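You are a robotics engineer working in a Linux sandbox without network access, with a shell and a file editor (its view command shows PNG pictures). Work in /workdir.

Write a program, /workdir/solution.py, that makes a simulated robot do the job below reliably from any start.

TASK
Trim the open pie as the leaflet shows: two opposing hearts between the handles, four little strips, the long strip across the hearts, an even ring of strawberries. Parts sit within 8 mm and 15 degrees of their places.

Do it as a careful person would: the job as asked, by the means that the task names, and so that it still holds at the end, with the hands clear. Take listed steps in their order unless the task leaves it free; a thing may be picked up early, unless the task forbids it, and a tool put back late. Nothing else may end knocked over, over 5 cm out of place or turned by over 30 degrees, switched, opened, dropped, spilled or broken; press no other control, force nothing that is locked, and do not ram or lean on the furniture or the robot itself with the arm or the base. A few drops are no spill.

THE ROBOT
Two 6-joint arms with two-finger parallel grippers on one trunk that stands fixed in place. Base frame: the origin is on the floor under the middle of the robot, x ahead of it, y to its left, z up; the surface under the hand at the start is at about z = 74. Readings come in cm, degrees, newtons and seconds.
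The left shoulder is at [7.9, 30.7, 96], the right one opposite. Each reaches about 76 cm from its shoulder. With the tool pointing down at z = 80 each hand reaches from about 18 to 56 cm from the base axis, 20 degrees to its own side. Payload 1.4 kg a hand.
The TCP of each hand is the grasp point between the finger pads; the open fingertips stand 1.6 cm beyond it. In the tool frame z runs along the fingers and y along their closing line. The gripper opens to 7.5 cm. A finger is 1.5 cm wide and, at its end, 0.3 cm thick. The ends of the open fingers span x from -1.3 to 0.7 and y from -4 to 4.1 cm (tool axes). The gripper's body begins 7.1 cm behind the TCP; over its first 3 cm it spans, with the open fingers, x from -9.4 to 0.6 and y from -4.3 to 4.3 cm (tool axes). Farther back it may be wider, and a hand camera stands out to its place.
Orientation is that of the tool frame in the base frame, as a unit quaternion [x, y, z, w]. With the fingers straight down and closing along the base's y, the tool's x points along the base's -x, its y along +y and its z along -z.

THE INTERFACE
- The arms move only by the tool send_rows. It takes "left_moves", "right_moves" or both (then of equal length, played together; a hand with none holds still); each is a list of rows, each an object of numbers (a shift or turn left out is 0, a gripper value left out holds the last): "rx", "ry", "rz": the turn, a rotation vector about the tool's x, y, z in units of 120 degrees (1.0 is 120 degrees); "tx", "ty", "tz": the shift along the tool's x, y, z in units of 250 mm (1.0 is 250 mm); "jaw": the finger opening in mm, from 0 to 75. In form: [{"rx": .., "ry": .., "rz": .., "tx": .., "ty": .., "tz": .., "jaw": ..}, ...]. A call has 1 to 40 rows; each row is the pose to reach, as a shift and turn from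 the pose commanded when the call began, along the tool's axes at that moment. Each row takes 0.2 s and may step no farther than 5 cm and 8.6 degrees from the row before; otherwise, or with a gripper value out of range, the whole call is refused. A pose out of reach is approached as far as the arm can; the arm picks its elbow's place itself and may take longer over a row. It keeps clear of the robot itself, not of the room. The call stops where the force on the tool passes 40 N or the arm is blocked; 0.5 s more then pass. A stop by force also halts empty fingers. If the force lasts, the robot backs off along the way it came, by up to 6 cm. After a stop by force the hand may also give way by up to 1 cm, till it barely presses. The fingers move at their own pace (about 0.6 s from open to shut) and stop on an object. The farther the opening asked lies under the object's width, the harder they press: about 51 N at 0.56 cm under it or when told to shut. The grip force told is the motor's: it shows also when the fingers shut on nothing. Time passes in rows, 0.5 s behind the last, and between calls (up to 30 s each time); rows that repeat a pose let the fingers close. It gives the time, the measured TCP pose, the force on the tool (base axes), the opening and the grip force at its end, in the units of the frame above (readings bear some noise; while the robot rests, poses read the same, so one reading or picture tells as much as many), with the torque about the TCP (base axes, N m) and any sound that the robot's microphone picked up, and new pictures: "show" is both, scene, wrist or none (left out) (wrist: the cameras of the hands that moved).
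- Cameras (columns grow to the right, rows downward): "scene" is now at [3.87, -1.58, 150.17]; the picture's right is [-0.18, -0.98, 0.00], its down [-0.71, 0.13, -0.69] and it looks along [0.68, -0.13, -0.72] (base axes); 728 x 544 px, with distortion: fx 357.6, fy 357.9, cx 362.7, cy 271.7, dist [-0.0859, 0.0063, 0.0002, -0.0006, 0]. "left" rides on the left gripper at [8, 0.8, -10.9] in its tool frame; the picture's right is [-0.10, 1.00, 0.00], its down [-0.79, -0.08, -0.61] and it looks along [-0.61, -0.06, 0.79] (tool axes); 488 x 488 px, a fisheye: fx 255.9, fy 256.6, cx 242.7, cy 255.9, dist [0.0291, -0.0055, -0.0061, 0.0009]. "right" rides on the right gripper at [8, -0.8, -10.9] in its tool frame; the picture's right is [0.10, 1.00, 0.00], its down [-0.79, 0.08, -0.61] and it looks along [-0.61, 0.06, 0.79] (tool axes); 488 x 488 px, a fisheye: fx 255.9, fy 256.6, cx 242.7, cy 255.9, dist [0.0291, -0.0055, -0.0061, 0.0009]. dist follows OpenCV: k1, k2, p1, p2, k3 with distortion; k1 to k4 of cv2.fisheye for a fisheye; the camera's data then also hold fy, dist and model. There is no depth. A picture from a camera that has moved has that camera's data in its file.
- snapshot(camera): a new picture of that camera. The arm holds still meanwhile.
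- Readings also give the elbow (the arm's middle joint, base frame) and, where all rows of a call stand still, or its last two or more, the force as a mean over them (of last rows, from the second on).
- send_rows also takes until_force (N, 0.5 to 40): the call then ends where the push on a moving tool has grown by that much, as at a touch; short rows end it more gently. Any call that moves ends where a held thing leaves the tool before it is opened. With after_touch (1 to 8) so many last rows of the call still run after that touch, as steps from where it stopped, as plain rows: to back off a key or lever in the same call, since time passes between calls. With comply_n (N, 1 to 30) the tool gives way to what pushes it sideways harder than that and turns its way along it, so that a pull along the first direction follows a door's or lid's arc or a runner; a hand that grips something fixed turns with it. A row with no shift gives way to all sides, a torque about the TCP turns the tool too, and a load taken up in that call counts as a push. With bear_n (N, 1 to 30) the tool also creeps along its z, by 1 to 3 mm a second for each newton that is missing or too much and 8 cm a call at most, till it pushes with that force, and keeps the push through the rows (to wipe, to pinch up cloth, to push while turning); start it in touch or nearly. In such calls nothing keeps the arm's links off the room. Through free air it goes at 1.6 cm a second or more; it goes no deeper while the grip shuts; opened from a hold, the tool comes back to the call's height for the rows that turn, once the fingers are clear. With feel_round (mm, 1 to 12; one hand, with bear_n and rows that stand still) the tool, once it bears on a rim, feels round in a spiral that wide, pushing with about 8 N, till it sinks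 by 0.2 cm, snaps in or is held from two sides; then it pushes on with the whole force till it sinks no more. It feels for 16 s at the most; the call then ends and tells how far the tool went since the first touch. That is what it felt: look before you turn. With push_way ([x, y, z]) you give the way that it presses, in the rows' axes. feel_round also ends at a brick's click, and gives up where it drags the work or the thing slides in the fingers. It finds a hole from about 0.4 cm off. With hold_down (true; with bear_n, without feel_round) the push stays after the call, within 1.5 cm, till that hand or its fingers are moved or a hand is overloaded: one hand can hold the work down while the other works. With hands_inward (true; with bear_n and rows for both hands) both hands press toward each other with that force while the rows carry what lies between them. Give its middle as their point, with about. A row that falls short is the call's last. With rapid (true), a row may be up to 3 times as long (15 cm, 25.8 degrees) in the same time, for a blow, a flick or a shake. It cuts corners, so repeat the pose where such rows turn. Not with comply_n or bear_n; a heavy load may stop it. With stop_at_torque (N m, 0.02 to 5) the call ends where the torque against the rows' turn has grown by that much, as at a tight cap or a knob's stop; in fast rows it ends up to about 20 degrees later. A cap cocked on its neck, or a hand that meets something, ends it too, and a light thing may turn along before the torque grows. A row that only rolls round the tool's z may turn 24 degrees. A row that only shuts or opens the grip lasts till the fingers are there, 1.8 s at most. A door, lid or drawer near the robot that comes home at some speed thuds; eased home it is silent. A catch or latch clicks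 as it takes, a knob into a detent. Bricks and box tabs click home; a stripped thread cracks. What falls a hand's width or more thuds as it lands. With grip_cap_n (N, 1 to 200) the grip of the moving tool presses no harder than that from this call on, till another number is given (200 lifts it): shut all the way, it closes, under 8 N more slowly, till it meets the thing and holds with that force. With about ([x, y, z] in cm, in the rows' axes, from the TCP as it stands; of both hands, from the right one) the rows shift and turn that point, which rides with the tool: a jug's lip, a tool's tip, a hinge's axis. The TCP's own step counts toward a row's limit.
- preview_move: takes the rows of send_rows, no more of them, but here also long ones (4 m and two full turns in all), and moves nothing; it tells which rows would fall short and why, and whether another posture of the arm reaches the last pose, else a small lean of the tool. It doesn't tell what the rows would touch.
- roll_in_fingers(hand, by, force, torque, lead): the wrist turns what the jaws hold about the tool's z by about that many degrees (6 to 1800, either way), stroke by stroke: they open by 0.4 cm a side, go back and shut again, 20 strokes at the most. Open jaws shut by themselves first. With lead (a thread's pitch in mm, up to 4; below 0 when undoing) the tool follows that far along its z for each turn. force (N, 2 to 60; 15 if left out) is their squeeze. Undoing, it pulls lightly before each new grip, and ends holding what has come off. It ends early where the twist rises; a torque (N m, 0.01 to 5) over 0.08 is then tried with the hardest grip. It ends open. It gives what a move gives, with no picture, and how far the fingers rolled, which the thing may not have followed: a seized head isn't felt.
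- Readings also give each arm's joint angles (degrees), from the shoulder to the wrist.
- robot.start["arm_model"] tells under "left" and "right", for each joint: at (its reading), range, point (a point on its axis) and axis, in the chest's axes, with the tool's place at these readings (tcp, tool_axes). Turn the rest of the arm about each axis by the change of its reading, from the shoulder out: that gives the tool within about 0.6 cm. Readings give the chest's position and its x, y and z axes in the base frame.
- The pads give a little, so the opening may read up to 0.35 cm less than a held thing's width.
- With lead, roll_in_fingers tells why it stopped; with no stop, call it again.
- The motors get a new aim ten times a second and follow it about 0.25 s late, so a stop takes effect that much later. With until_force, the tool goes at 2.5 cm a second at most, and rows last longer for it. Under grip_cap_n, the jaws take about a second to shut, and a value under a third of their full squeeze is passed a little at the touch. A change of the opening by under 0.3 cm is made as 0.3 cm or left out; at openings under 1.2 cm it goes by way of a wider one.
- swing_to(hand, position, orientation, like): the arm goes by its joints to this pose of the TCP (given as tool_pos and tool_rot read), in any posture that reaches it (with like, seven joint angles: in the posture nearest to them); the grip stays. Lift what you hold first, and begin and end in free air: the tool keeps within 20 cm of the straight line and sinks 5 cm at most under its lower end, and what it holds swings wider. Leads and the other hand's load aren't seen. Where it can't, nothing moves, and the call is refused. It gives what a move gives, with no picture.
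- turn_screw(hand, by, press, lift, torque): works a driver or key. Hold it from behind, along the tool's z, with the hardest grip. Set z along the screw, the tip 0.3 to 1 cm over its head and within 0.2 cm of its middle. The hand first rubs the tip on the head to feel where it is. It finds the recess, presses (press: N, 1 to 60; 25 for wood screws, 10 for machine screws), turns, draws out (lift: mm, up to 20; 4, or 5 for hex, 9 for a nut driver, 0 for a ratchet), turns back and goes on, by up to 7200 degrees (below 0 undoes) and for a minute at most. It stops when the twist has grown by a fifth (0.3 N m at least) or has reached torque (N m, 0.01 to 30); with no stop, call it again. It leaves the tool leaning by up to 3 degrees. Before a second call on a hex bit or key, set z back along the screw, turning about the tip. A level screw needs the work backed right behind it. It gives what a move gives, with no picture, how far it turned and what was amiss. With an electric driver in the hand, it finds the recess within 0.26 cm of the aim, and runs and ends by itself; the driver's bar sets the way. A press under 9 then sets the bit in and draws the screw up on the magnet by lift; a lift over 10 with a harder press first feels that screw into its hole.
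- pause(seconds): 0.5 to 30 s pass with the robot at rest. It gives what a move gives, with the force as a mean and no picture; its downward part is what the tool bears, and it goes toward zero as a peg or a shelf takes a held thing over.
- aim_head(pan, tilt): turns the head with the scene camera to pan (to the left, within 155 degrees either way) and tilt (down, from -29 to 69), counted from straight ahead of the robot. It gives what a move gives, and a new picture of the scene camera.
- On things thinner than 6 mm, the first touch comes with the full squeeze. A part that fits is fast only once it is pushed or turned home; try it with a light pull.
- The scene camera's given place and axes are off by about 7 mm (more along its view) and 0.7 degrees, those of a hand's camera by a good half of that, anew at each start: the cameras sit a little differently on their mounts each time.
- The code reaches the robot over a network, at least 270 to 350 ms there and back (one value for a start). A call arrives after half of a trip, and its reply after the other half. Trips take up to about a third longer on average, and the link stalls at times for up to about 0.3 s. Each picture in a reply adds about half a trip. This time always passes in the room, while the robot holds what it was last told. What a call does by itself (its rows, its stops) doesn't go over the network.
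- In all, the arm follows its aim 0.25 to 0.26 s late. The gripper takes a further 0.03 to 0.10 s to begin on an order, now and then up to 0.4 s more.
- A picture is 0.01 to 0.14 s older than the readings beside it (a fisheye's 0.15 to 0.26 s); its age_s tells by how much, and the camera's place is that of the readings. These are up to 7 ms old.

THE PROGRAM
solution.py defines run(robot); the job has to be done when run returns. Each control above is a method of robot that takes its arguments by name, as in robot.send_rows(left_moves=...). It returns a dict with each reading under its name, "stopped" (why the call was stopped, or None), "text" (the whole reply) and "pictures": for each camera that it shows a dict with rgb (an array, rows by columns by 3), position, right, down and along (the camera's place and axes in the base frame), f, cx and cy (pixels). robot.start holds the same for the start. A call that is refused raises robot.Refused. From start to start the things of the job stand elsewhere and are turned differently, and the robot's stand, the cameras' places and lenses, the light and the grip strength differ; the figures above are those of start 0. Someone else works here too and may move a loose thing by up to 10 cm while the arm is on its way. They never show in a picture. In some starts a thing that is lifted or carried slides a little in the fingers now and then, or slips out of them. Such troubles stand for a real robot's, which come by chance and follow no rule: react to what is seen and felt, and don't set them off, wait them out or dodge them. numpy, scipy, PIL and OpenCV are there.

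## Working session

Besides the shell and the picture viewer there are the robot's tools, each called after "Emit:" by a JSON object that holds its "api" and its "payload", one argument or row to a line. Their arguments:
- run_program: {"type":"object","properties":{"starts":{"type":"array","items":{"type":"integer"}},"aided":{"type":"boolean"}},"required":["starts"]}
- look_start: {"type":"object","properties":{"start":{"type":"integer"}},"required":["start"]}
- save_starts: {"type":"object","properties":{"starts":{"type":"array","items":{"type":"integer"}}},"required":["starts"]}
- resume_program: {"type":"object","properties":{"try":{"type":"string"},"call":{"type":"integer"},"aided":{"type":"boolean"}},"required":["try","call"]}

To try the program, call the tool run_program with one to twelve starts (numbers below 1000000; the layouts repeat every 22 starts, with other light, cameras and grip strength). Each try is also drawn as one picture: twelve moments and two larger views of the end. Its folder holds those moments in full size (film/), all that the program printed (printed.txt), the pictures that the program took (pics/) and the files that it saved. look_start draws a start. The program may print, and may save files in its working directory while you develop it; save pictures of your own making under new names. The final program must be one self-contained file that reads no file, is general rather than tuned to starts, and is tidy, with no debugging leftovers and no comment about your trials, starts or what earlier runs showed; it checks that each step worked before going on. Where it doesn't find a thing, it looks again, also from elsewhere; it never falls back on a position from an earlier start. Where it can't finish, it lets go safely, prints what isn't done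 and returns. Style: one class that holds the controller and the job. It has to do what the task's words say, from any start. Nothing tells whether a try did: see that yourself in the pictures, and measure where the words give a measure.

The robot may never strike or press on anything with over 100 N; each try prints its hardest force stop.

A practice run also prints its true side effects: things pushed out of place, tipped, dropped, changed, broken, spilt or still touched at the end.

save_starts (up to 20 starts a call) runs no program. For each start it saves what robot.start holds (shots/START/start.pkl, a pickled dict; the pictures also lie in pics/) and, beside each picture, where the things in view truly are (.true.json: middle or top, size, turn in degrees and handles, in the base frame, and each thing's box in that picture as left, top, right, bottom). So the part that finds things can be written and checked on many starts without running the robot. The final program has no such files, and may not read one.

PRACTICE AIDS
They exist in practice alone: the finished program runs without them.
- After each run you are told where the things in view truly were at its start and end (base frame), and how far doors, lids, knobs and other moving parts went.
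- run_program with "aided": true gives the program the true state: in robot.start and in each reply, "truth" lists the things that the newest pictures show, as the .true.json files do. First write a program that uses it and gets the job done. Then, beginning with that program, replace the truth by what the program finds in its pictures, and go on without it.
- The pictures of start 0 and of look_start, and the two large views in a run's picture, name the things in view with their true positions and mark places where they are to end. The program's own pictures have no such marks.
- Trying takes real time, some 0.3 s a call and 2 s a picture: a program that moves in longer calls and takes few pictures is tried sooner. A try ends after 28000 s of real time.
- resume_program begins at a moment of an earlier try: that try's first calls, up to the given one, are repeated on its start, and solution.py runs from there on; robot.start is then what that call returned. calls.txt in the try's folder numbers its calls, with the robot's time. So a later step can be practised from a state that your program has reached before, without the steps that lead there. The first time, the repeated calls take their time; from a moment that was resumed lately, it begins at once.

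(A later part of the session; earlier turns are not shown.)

Emit:
{"api": "run_program", "payload": {
  "starts": [53,60,64,10,5,8,46,55],
  "aided": true
}}

```text
start 53: the program ran to its end; ended at 1927 s after 706 calls; force stops 0; side effects: none; picture: runs/046_start53/film.png
truly, at the start (base frame, cm): thick pastry heart middle [62.0, 24.7, 75.2], turned -44.0 degrees; thick pastry heart middle [60.8, 15.6, 75.2], turned -79.0 degrees; little pastry strip middle [51.5, 25.9, 75.2], turned -1.0 degrees; little pastry strip middle [51.8, 21.3, 75.2], turned 7.0 degrees; little pastry strip middle [52.1, 16.6, 75.2], turned -1.0 degrees; little pastry strip middle [52.4, 11.9, 75.2], turned 7.0 degrees; long pastry strip middle [56.3, 7.1, 75.2], turned 5.0 degrees; hulled strawberry middle [51.6, -46.4, 76.5], turned -52.0 degrees; hulled strawberry middle [40.9, -40.5, 75.7], turned -170.0 degrees; hulled strawberry middle [38.1, -20.7, 75.7], turned 27.0 degrees; hulled strawberry middle [71.2, -55.3, 75.7], turned 48.0 degrees; hulled strawberry middle [79.3, -40.0, 75.7], turned -17.0 degrees; hulled strawberry middle [40.9, -29.6, 75.7], turned -18.0 degrees; hulled strawberry middle [61.3, -56.4, 76.5], turned -58.0 degrees; hulled strawberry middle [37.6, -58.4, 75.7], turned -76.0 degrees; hulled strawberry middle [43.5, -51.6, 75.2], turned -84.0 degrees
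truly, at the end (base frame, cm): thick pastry heart middle [59.7, -18.2, 78.7], turned 94.0 degrees; thick pastry heart middle [59.6, -12.3, 78.7], turned -85.0 degrees; little pastry strip middle [54.6, -12.6, 78.7], turned 63.0 degrees; little pastry strip middle [54.8, -18.2, 78.7], turned -58.0 degrees; little pastry strip middle [64.2, -12.4, 78.7], turned -59.0 degrees; little pastry strip middle [64.6, -17.8, 78.7], turned 63.0 degrees; long pastry strip middle [59.5, -15.2, 79.5], turned -88.0 degrees; hulled strawberry middle [59.8, -24.2, 80.0], turned -51.0 degrees; hulled strawberry middle [68.3, -17.7, 80.0], turned -168.0 degrees; hulled strawberry middle [68.1, -12.0, 80.0], turned 62.0 degrees; hulled strawberry middle [51.0, -18.4, 80.0], turned -178.0 degrees; hulled strawberry middle [51.0, -12.7, 80.0], turned -28.0 degrees; hulled strawberry middle [53.8, -8.2, 80.0], turned 28.0 degrees; hulled strawberry middle [59.3, -6.4, 80.0], turned -58.0 degrees; hulled strawberry middle [64.5, -7.7, 80.0], turned 61.0 degrees; hulled strawberry middle [54.4, -22.7, 80.0], turned -104.0 degrees
Trouble: a berry is not where it was
Trouble: the fingers did not get a berry properly
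TRUE count 16
TRUE fit [ 42.95 -15.62] 92.0
TRUE max 0.24 cm 3 deg tilt 0 before pie [ 42.9  -15.25] home [ 60.74 -14.74  74.01]
The pie is trimmed.
TRUE count 16
TRUE fit [ 59.55 -15.24] 92.3
TRUE max 0.19 cm 3 deg tilt 0  pie [ 59.53 -14.63] home [ 60.74 -14.74  74.01]
TRUE? own max miss 0.36 pie [ 59.53 -14.63] 92.2 home [ 60.74 -14.74  74.01]
real 1682 s, cpu 90 s

start 60: the program ran to its end; ended at 2131 s after 814 calls; force stops 0; side effects: none; picture: runs/046_start60/film.png
truly, at the start (base frame, cm): thick pastry heart middle [50.8, 25.1, 75.2], turned -91.0 degrees; thick pastry heart middle [53.0, 14.7, 75.2], turned -17.0 degrees; little pastry strip middle [42.0, 26.5, 75.2], turned 3.0 degrees; little pastry strip middle [42.5, 21.8, 75.2], turned 11.0 degrees; little pastry strip middle [43.1, 17.1, 75.2], turned 3.0 degrees; little pastry strip middle [43.7, 12.5, 75.2], turned 11.0 degrees; long pastry strip middle [47.9, 8.0, 75.2], turned 9.0 degrees; hulled strawberry middle [74.7, -52.1, 75.2], turned 109.0 degrees; hulled strawberry middle [75.4, -44.2, 75.2], turned 135.0 degrees; hulled strawberry middle [35.3, -27.3, 75.7], turned 89.0 degrees; hulled strawberry middle [65.6, -49.9, 76.5], turned 128.0 degrees; hulled strawberry middle [51.0, -52.9, 75.9], turned -112.0 degrees; hulled strawberry middle [71.8, -33.0, 75.2], turned 169.0 degrees; hulled strawberry middle [35.7, -53.6, 75.7], turned -28.0 degrees; hulled strawberry middle [69.4, -57.3, 76.5], turned -18.0 degrees; hulled strawberry middle [62.5, -44.0, 76.5], turned -104.0 degrees
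truly, at the end (base frame, cm): thick pastry heart middle [59.5, -12.4, 78.7], turned -91.0 degrees; thick pastry heart middle [59.5, -18.1, 78.7], turned 91.0 degrees; little pastry strip middle [54.5, -12.5, 78.7], turned 61.0 degrees; little pastry strip middle [54.5, -17.9, 78.7], turned -61.0 degrees; little pastry strip middle [64.2, -12.5, 78.7], turned -61.0 degrees; little pastry strip middle [64.4, -18.1, 78.7], turned -119.0 degrees; long pastry strip middle [59.4, -15.2, 79.5], turned 90.0 degrees; hulled strawberry middle [51.1, -17.9, 80.0], turned 90.0 degrees; hulled strawberry middle [50.8, -12.4, 80.0], turned 44.0 degrees; hulled strawberry middle [67.9, -12.3, 80.0], turned 120.0 degrees; hulled strawberry middle [64.6, -22.4, 80.0], turned 143.0 degrees; hulled strawberry middle [64.7, -7.8, 80.0], turned 23.0 degrees; hulled strawberry middle [53.8, -8.2, 80.0], turned -105.0 degrees; hulled strawberry middle [54.4, -22.4, 80.0], turned -28.0 degrees; hulled strawberry middle [59.4, -6.3, 80.0], turned -135.0 degrees; hulled strawberry middle [59.4, -24.1, 80.0], turned -29.0 degrees
TRUE count 16
TRUE fit [ 41.55 -15.32] 90.5
TRUE max 0.37 cm 2 deg tilt 0 before pie [ 42.41 -14.74] home [ 61.73 -14.54  74.02]
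The pie is trimmed.
TRUE count 16
TRUE fit [ 59.42 -15.2 ] 90.0
TRUE max 0.42 cm 1 deg tilt 0  pie [ 60.32 -14.6 ] home [ 61.73 -14.54  74.02]
TRUE? own max miss 0.49 pie [ 60.32 -14.6 ] 90.1 home [ 61.73 -14.54  74.02]
real 1842 s, cpu 102 s

start 64: the program ran to its end; ended at 2158 s after 730 calls; force stops 0; side effects: none; picture: runs/046_start64/film.png
truly, at the start (base frame, cm): thick pastry heart middle [51.3, 22.6, 75.2], turned -104.0 degrees; thick pastry heart middle [50.4, 14.3, 75.2], turned -88.0 degrees; little pastry strip middle [42.9, 26.0, 75.2], turned -10.0 degrees; little pastry strip middle [42.5, 21.3, 75.2], turned -2.0 degrees; little pastry strip middle [42.0, 16.6, 75.2], turned -10.0 degrees; little pastry strip middle [41.5, 12.0, 75.2], turned -2.0 degrees; long pastry strip middle [44.6, 6.6, 75.2], turned -4.0 degrees; hulled strawberry middle [33.5, -41.7, 75.7], turned 134.0 degrees; hulled strawberry middle [35.0, -21.2, 75.7], turned -32.0 degrees; hulled strawberry middle [56.2, -50.8, 76.5], turned -22.0 degrees; hulled strawberry middle [52.2, -62.7, 75.7], turned 69.0 degrees; hulled strawberry middle [44.5, -30.9, 75.7], turned 107.0 degrees; hulled strawberry middle [71.3, -36.0, 75.7], turned 88.0 degrees; hulled strawberry middle [42.6, -47.3, 75.7], turned 138.0 degrees; hulled strawberry middle [60.2, -61.8, 75.2], turned -170.0 degrees; hulled strawberry middle [43.8, -54.7, 75.2], turned 99.0 degrees
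truly, at the end (base frame, cm): thick pastry heart middle [43.3, -18.0, 78.7], turned 90.0 degrees; thick pastry heart middle [43.5, -12.3, 78.7], turned -91.0 degrees; little pastry strip middle [38.4, -18.0, 78.7], turned -61.0 degrees; little pastry strip middle [38.6, -12.4, 78.7], turned 60.0 degrees; little pastry strip middle [47.8, -17.8, 78.7], turned -119.0 degrees; little pastry strip middle [48.1, -12.5, 78.7], turned -62.0 degrees; long pastry strip middle [43.3, -15.1, 79.5], turned 89.0 degrees; hulled strawberry middle [48.8, -8.0, 80.0], turned 64.0 degrees; hulled strawberry middle [52.0, -12.6, 80.0], turned -32.0 degrees; hulled strawberry middle [43.4, -6.1, 80.0], turned -52.0 degrees; hulled strawberry middle [43.3, -24.1, 80.0], turned 121.0 degrees; hulled strawberry middle [48.6, -22.4, 80.0], turned 29.0 degrees; hulled strawberry middle [37.9, -7.9, 80.0], turned 176.0 degrees; hulled strawberry middle [51.9, -18.1, 80.0], turned 121.0 degrees; hulled strawberry middle [34.6, -12.3, 80.0], turned 45.0 degrees; hulled strawberry middle [37.9, -22.7, 80.0], turned -33.0 degrees
Trouble: a berry is not where it was
Trouble: a berry is not where it was
Trouble: a berry is not where it was
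Trouble: a berry is not where it was
Trouble: a berry is not where it was
Trouble: a berry is not where it was
Trouble: a berry is not where it was
Trouble: a berry is not where it was
Trouble: a berry is not where it was
Trouble: a berry is not where it was
Trouble: a berry is not where it was
Trouble: a berry is not where it was
Trouble: a berry is not where it was
Trouble: a berry is not where it was
Trouble: a berry is not where it was
Traceback (most recent call last):
TRUE count 16
TRUE fit [ 43.3  -15.19] 89.5
TRUE max 0.39 cm 1 deg tilt 0  pie [ 43.82 -14.63] home [ 61.28 -14.59  74.  ]
TRUE? own max miss 14.90 pie [ 43.82 -14.63] 89.0 home [ 61.28 -14.59  74.  ]
real 1784 s, cpu 123 s

start 10: the program ran to its end; ended at 2330 s after 859 calls; force stops 0; side effects: none; picture: runs/046_start10/film.png
truly, at the start (base frame, cm): thick pastry heart middle [55.4, 30.2, 75.2], turned -78.0 degrees; thick pastry heart middle [58.4, 22.4, 75.2], turned -62.0 degrees; little pastry strip middle [44.6, 30.6, 75.2], turned -54.0 degrees; little pastry strip middle [46.2, 25.2, 75.2], turned -75.0 degrees; little pastry strip middle [49.7, 20.8, 75.2], turned 16.0 degrees; little pastry strip middle [51.4, 16.3, 75.2], turned 24.0 degrees; long pastry strip middle [56.5, 12.9, 75.2], turned 22.0 degrees; hulled strawberry middle [75.5, -51.5, 75.7], turned 89.0 degrees; hulled strawberry middle [59.7, -60.2, 75.7], turned -48.0 degrees; hulled strawberry middle [78.3, -35.3, 75.7], turned 171.0 degrees; hulled strawberry middle [44.2, -39.7, 75.7], turned 23.0 degrees; hulled strawberry middle [43.9, -47.0, 75.7], turned 147.0 degrees; hulled strawberry middle [49.8, -6.4, 75.7], turned 87.0 degrees; hulled strawberry middle [65.5, -32.2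, 76.5], turned 72.0 degrees; hulled strawberry middle [39.3, -21.3, 75.7], turned 168.0 degrees; hulled strawberry middle [46.7, -14.3, 75.7], turned 18.0 degrees
truly, at the end (base frame, cm): thick pastry heart middle [64.0, -13.1, 78.7], turned 83.0 degrees; thick pastry heart middle [64.6, -7.3, 78.7], turned -97.0 degrees; little pastry strip middle [59.3, -12.3, 78.7], turned 112.0 degrees; little pastry strip middle [59.8, -7.0, 78.7], turned -126.0 degrees; little pastry strip middle [68.8, -13.5, 78.7], turned 54.0 degrees; little pastry strip middle [69.4, -8.2, 78.7], turned 112.0 degrees; long pastry strip middle [64.5, -10.0, 79.5], turned -97.0 degrees; hulled strawberry middle [63.3, -19.5, 80.0], turned -83.0 degrees; hulled strawberry middle [60.1, -2.5, 80.0], turned -54.0 degrees; hulled strawberry middle [55.6, -11.9, 80.0], turned 112.0 degrees; hulled strawberry middle [73.1, -8.7, 80.0], turned 45.0 degrees; hulled strawberry middle [70.5, -3.7, 80.0], turned 37.0 degrees; hulled strawberry middle [68.7, -18.2, 80.0], turned -176.0 degrees; hulled strawberry middle [56.4, -6.5, 80.0], turned -71.0 degrees; hulled strawberry middle [72.7, -14.1, 80.0], turned 99.0 degrees; hulled strawberry middle [65.5, -1.3, 80.0], turned 99.0 degrees
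Trouble: a berry is not where it was
Trouble: a berry is not where it was
TRUE count 16
TRUE fit [42.87 -7.39] 82.2
TRUE max 0.29 cm 1 deg tilt 0 before pie [43.16 -7.96] home [ 66.26 -10.99  74.02]
The pie is trimmed.
TRUE count 16
TRUE fit [ 64.38 -10.27] 82.8
TRUE max 0.30 cm 0 deg tilt 0  pie [ 64.76 -11.18] home [ 66.26 -10.99  74.02]
TRUE? own max miss 0.34 pie [ 64.76 -11.18] 82.0 home [ 66.26 -10.99  74.02]
real 1959 s, cpu 100 s

start 5: the program ran to its end; ended at 1819 s after 652 calls; force stops 0; side effects: none; picture: runs/046_start5/film.png
truly, at the start (base frame, cm): thick pastry heart middle [48.6, 7.5, 75.2], turned 11.0 degrees; thick pastry heart middle [44.6, -1.0, 75.2], turned 46.0 degrees; little pastry strip middle [39.4, 11.7, 75.2], turned -13.0 degrees; little pastry strip middle [38.7, 7.1, 75.2], turned -5.0 degrees; little pastry strip middle [37.9, 2.4, 75.2], turned -13.0 degrees; little pastry strip middle [37.1, -2.2, 75.2], turned -5.0 degrees; long pastry strip middle [38.7, -9.4, 75.2], turned -13.0 degrees; hulled strawberry middle [55.0, -69.5, 76.5], turned -40.0 degrees; hulled strawberry middle [64.1, -60.5, 75.7], turned 109.0 degrees; hulled strawberry middle [26.5, -46.2, 75.7], turned -25.0 degrees; hulled strawberry middle [44.4, -78.7, 75.7], turned 143.0 degrees; hulled strawberry middle [64.6, -77.1, 75.7], turned -73.0 degrees; hulled strawberry middle [73.1, -50.6, 75.7], turned -103.0 degrees; hulled strawberry middle [24.8, -59.4, 75.7], turned 127.0 degrees; hulled strawberry middle [56.2, -60.9, 76.5], turned -114.0 degrees; hulled strawberry middle [37.7, -39.3, 75.7], turned 112.0 degrees
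truly, at the end (base frame, cm): thick pastry heart middle [56.0, -33.0, 78.7], turned 90.0 degrees; thick pastry heart middle [56.0, -27.3, 78.7], turned -91.0 degrees; little pastry strip middle [51.1, -27.3, 78.7], turned -120.0 degrees; little pastry strip middle [51.5, -32.6, 78.7], turned -59.0 degrees; little pastry strip middle [60.9, -27.4, 78.7], turned -61.0 degrees; little pastry strip middle [60.8, -32.8, 78.7], turned -119.0 degrees; long pastry strip middle [55.9, -29.6, 79.5], turned -92.0 degrees; hulled strawberry middle [61.4, -37.2, 80.0], turned -10.0 degrees; hulled strawberry middle [56.1, -21.1, 80.0], turned -166.0 degrees; hulled strawberry middle [64.3, -35.3, 79.5], turned 135.0 degrees; hulled strawberry middle [55.6, -38.9, 80.0], turned 28.0 degrees; hulled strawberry middle [50.4, -22.7, 80.0], turned -70.0 degrees; hulled strawberry middle [47.4, -32.8, 80.0], turned -135.0 degrees; hulled strawberry middle [61.0, -22.6, 80.0], turned -158.0 degrees; hulled strawberry middle [64.4, -32.6, 80.0], turned -111.0 degrees; hulled strawberry middle [50.5, -37.4, 80.0], turned -105.0 degrees
Trouble: a long strip slipped out of the fingers
Trouble: there is no room to take a long strip this way
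Trouble: a long strip slipped out of the fingers
Trouble: a berry is not where it was
Trouble: a berry did not come nearer
TRUE count 16
TRUE fit [ 55.89 -29.99] 90.3
TRUE max 5.44 cm 2 deg tilt 106 before pie [ 56.13 -28.89] home None
TRUE count 16
TRUE fit [ 55.93 -29.98] 90.0
TRUE max 5.40 cm 2 deg tilt 0 before pie [ 56.15 -28.87] home None
Traceback (most recent call last):
TRUE count 16
TRUE fit [ 55.93 -29.98] 90.0
TRUE max 5.40 cm 2 deg tilt 0  pie [ 56.15 -28.87] home None
TRUE? own max miss 33.22 pie [ 56.15 -28.87] 89.9 home None
real 1609 s, cpu 89 s

start 8: the program ran to its end; ended at 750 s after 284 calls; force stops 0; side effects: none; picture: runs/046_start8/film.png
truly, at the start (base frame, cm): thick pastry heart middle [43.6, 2.8, 75.2], turned -124.0 degrees; thick pastry heart middle [39.9, -4.7, 75.2], turned -108.0 degrees; little pastry strip middle [37.6, 9.9, 75.2], turned -103.0 degrees; little pastry strip middle [34.8, 4.6, 75.2], turned -22.0 degrees; little pastry strip middle [32.8, 0.4, 75.2], turned -30.0 degrees; little pastry strip middle [30.7, -3.8, 75.2], turned -22.0 degrees; long pastry strip middle [31.8, -9.9, 75.2], turned -24.0 degrees; hulled strawberry middle [34.7, -44.8, 75.7], turned 77.0 degrees; hulled strawberry middle [33.6, -80.8, 75.7], turned 85.0 degrees; hulled strawberry middle [55.4, -54.4, 76.5], turned -61.0 degrees; hulled strawberry middle [26.7, -59.6, 75.7], turned -106.0 degrees; hulled strawberry middle [28.2, -34.6, 75.7], turned 51.0 degrees; hulled strawberry middle [61.2, -58.8, 75.7], turned 133.0 degrees; hulled strawberry middle [53.6, -74.5, 76.5], turned -28.0 degrees; hulled strawberry middle [28.8, -66.3, 75.7], turned 119.0 degrees; hulled strawberry middle [39.2, -57.8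, 76.5], turned -96.0 degrees
truly, at the end (base frame, cm): thick pastry heart middle [50.7, -38.0, 78.7], turned 90.0 degrees; thick pastry heart middle [51.0, -32.2, 78.7], turned -90.0 degrees; little pastry strip middle [45.9, -37.9, 78.7], turned -61.0 degrees; little pastry strip middle [46.1, -32.2, 78.7], turned -119.0 degrees; little pastry strip middle [55.9, -37.8, 78.7], turned -119.0 degrees; little pastry strip middle [55.2, -33.4, 78.7], turned -39.0 degrees; long pastry strip middle [51.1, -35.0, 79.5], turned -91.0 degrees; hulled strawberry middle [59.6, -32.1, 80.0], turned 137.0 degrees; hulled strawberry middle [59.5, -37.9, 80.0], turned 0.0 degrees; hulled strawberry middle [56.2, -42.3, 80.0], turned -165.0 degrees; hulled strawberry middle [36.9, -20.4, 75.7], turned 133.0 degrees; hulled strawberry middle [61.2, -58.8, 75.7], turned 133.0 degrees; hulled strawberry middle [53.6, -74.5, 76.5], turned -28.0 degrees; hulled strawberry middle [56.3, -28.0, 80.0], turned -75.0 degrees; hulled strawberry middle [41.7, -58.0, 76.0], turned 132.0 degrees; hulled strawberry middle [43.1, -82.1, 75.7], turned -160.0 degrees
  return _methods._mean(a, axis=axis, dtype=dtype,
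  ret = ret.dtype.type(ret / rcount)
Trouble: the hand fell short of its aim
Traceback (most recent call last):
Traceback (most recent call last):
TRUE? own max miss 49.84 pie [ 51.12 -34.89] 89.1 home None
real 708 s, cpu 43 s

start 46: the program ran to its end; ended at 2074 s after 736 calls; force stops 0; side effects: none; picture: runs/046_start46/film.png
truly, at the start (base frame, cm): thick pastry heart middle [54.9, 43.0, 75.2], turned -112.0 degrees; thick pastry heart middle [51.2, 35.6, 75.2], turned -98.0 degrees; little pastry strip middle [46.0, 48.5, 75.2], turned -20.0 degrees; little pastry strip middle [44.7, 44.0, 75.2], turned -12.0 degrees; little pastry strip middle [43.4, 39.4, 75.2], turned -20.0 degrees; little pastry strip middle [42.0, 34.9, 75.2], turned -12.0 degrees; long pastry strip middle [44.1, 29.1, 75.2], turned -14.0 degrees; hulled strawberry middle [70.2, -23.6, 75.7], turned 51.0 degrees; hulled strawberry middle [58.3, -16.9, 76.5], turned -105.0 degrees; hulled strawberry middle [44.3, -8.1, 75.7], turned 87.0 degrees; hulled strawberry middle [39.7, -28.5, 75.7], turned 177.0 degrees; hulled strawberry middle [72.0, -18.4, 75.7], turned -178.0 degrees; hulled strawberry middle [57.5, -47.7, 75.7], turned 7.0 degrees; hulled strawberry middle [43.3, -38.9, 75.7], turned -131.0 degrees; hulled strawberry middle [33.4, -22.1, 75.7], turned 68.0 degrees; hulled strawberry middle [50.3, -17.1, 76.5], turned 162.0 degrees
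truly, at the end (base frame, cm): thick pastry heart middle [59.7, 8.4, 78.7], turned -89.0 degrees; thick pastry heart middle [59.6, 2.6, 78.7], turned 91.0 degrees; little pastry strip middle [54.8, 8.1, 78.7], turned -118.0 degrees; little pastry strip middle [54.8, 2.6, 78.7], turned -61.0 degrees; little pastry strip middle [64.4, 8.2, 78.7], turned -61.0 degrees; little pastry strip middle [64.5, 2.6, 78.7], turned -118.0 degrees; long pastry strip middle [59.7, 5.7, 79.5], turned -90.0 degrees; hulled strawberry middle [59.6, 14.5, 80.0], turned 97.0 degrees; hulled strawberry middle [68.1, 2.6, 80.0], turned -105.0 degrees; hulled strawberry middle [51.2, 8.2, 80.0], turned 58.0 degrees; hulled strawberry middle [50.9, 2.7, 80.0], turned 150.0 degrees; hulled strawberry middle [54.1, 12.6, 80.0], turned 168.0 degrees; hulled strawberry middle [54.0, -1.7, 80.0], turned 103.0 degrees; hulled strawberry middle [65.0, -1.6, 80.0], turned -85.0 degrees; hulled strawberry middle [68.3, 8.6, 80.0], turned 115.0 degrees; hulled strawberry middle [65.0, 13.0, 80.0], turned 178.0 degrees
Trouble: a long strip slipped out of the fingers
Trouble: there is no room to put down a berry
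Trouble: a berry is not where it was
Trouble: there is no room to put down a berry
TRUE count 16
TRUE fit [44.89  5.31] 90.6
TRUE max 0.37 cm 1 deg tilt 0 before pie [44.94  5.18] home [60.92  5.08 74.01]
The pie is trimmed.
TRUE count 16
TRUE fit [59.61  5.51] 90.3
TRUE max 0.36 cm 1 deg tilt 0  pie [59.83  5.43] home [60.92  5.08 74.01]
TRUE? own max miss 0.41 pie [59.83  5.43] 90.4 home [60.92  5.08 74.01]
real 1793 s, cpu 105 s

start 55: the program ran to its end; ended at 2135 s after 771 calls; force stops 0; side effects: none; picture: runs/046_start55/film.png
truly, at the start (base frame, cm): thick pastry heart middle [54.9, 36.0, 75.2], turned -93.0 degrees; thick pastry heart middle [55.7, 27.7, 75.2], turned -77.0 degrees; little pastry strip middle [46.1, 37.7, 75.2], turned 1.0 degrees; little pastry strip middle [46.5, 33.1, 75.2], turned 9.0 degrees; little pastry strip middle [46.9, 28.4, 75.2], turned 1.0 degrees; little pastry strip middle [47.3, 23.7, 75.2], turned 9.0 degrees; long pastry strip middle [51.4, 19.0, 75.2], turned 7.0 degrees; hulled strawberry middle [39.1, -42.9, 75.7], turned -18.0 degrees; hulled strawberry middle [77.0, -25.7, 75.7], turned -34.0 degrees; hulled strawberry middle [54.9, -35.2, 76.5], turned 167.0 degrees; hulled strawberry middle [69.7, -52.0, 75.2], turned 163.0 degrees; hulled strawberry middle [66.8, -32.5, 76.5], turned 36.0 degrees; hulled strawberry middle [55.5, -25.5, 76.5], turned -131.0 degrees; hulled strawberry middle [47.0, -40.6, 75.7], turned 65.0 degrees; hulled strawberry middle [78.6, -32.0, 75.7], turned 24.0 degrees; hulled strawberry middle [59.1, -53.1, 75.7], turned 180.0 degrees
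truly, at the end (base frame, cm): thick pastry heart middle [63.8, -1.7, 78.7], turned -87.0 degrees; thick pastry heart middle [64.1, -7.4, 78.7], turned 94.0 degrees; little pastry strip middle [58.8, -2.2, 78.7], turned -116.0 degrees; little pastry strip middle [59.2, -7.7, 78.7], turned -58.0 degrees; little pastry strip middle [68.6, -1.8, 78.7], turned -58.0 degrees; little pastry strip middle [68.8, -7.0, 78.7], turned 64.0 degrees; long pastry strip middle [63.8, -4.6, 79.5], turned -87.0 degrees; hulled strawberry middle [69.5, -11.6, 80.0], turned -75.0 degrees; hulled strawberry middle [55.4, -7.7, 80.0], turned -57.0 degrees; hulled strawberry middle [72.3, -1.5, 80.0], turned -117.0 degrees; hulled strawberry middle [55.2, -2.3, 80.0], turned -163.0 degrees; hulled strawberry middle [59.0, -12.1, 80.0], turned 69.0 degrees; hulled strawberry middle [72.4, -6.8, 80.0], turned -158.0 degrees; hulled strawberry middle [68.6, 3.0, 80.0], turned 112.0 degrees; hulled strawberry middle [63.4, 4.5, 80.0], turned -63.0 degrees; hulled strawberry middle [64.1, -13.7, 80.0], turned -103.0 degrees
Trouble: stopped in row 7 (right hand): the arm was blocked (hand on something outside); the commanded pose is
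Trouble: a berry is not where it was
Trouble: a berry slipped out of the fingers
Trouble: there is no room to put down a berry
Trouble: a berry is not where it was
Trouble: a berry is not where it was
TRUE count 16
TRUE fit [44.15 -5.47] 92.5
TRUE max 0.21 cm 1 deg tilt 0 before pie [45.1  -5.69] home [67.08 -5.31 74.01]
The pie is trimmed.
TRUE count 16
TRUE fit [63.83 -4.6 ] 93.0
TRUE max 0.24 cm 1 deg tilt 0  pie [64.89 -4.94] home [67.08 -5.31 74.01]
TRUE? own max miss 0.33 pie [64.89 -4.94] 92.8 home [67.08 -5.31 74.01]
real 1819 s, cpu 101 s
```

```bash
cd /workdir && ls runs | tail -12 && grep -B22 -m1 Error runs/046_start8/log.txt | cut -c1-200
```

```text
044_start60
044_start64
044_start8
045_start8
046_start10
046_start46
046_start5
046_start53
046_start55
046_start60
046_start64
046_start8
281 740.4    berry14  [ 41.46 -58.    76.  ] yaw 29 lying None 
281 740.4    berry15  [ 42.49 -81.91  75.73] yaw -0  None 
281 740.4    berry16  [ 28.6  -88.72  75.78] yaw -0  None 
Traceback (most recent call last):
  File "solution.py", line 1864, in run
    super().run()
    ~~~~~~~~~~~^^
  File "solution.py", line 1656, in run
    if self.pie.origin is None or self.attempt(self.work) and not self.open_places(LAST_LEEWAY):
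                                  ~~~~~~~~~~~~^^^^^^^^^^^
  File "solution.py", line 1406, in attempt
    step(*arguments, **options)
    ~~~~^^^^^^^^^^^^^^^^^^^^^^^
  File "solution.py", line 1650, in work
    self.move_pie(self.way_home)
    ~~~~~~~~~~~~~^^^^^^^^^^^^^^^
  File "solution.py", line 1824, in move_pie
    self.end_check('before')
    ~~~~~~~~~~~~~~^^^^^^^^^^
  File "solution.py", line 1853, in end_check
    pie['centre'][:2] += inverse(frame)[:2, :2] @ np.mean([offs[k] for k in good], 0)
                         ~~~~~~~~~~~~~~~~~~~~~~~^~~~~~~~~~~~~~~~~~~~~~~~~~~~~~~~~~~~~
ValueError: matmul: Input operand 1 does not have enough dimensions (has 0, gufunc core with signature (n?,k),(k,m?)->(n?,m?) requires 1)
```

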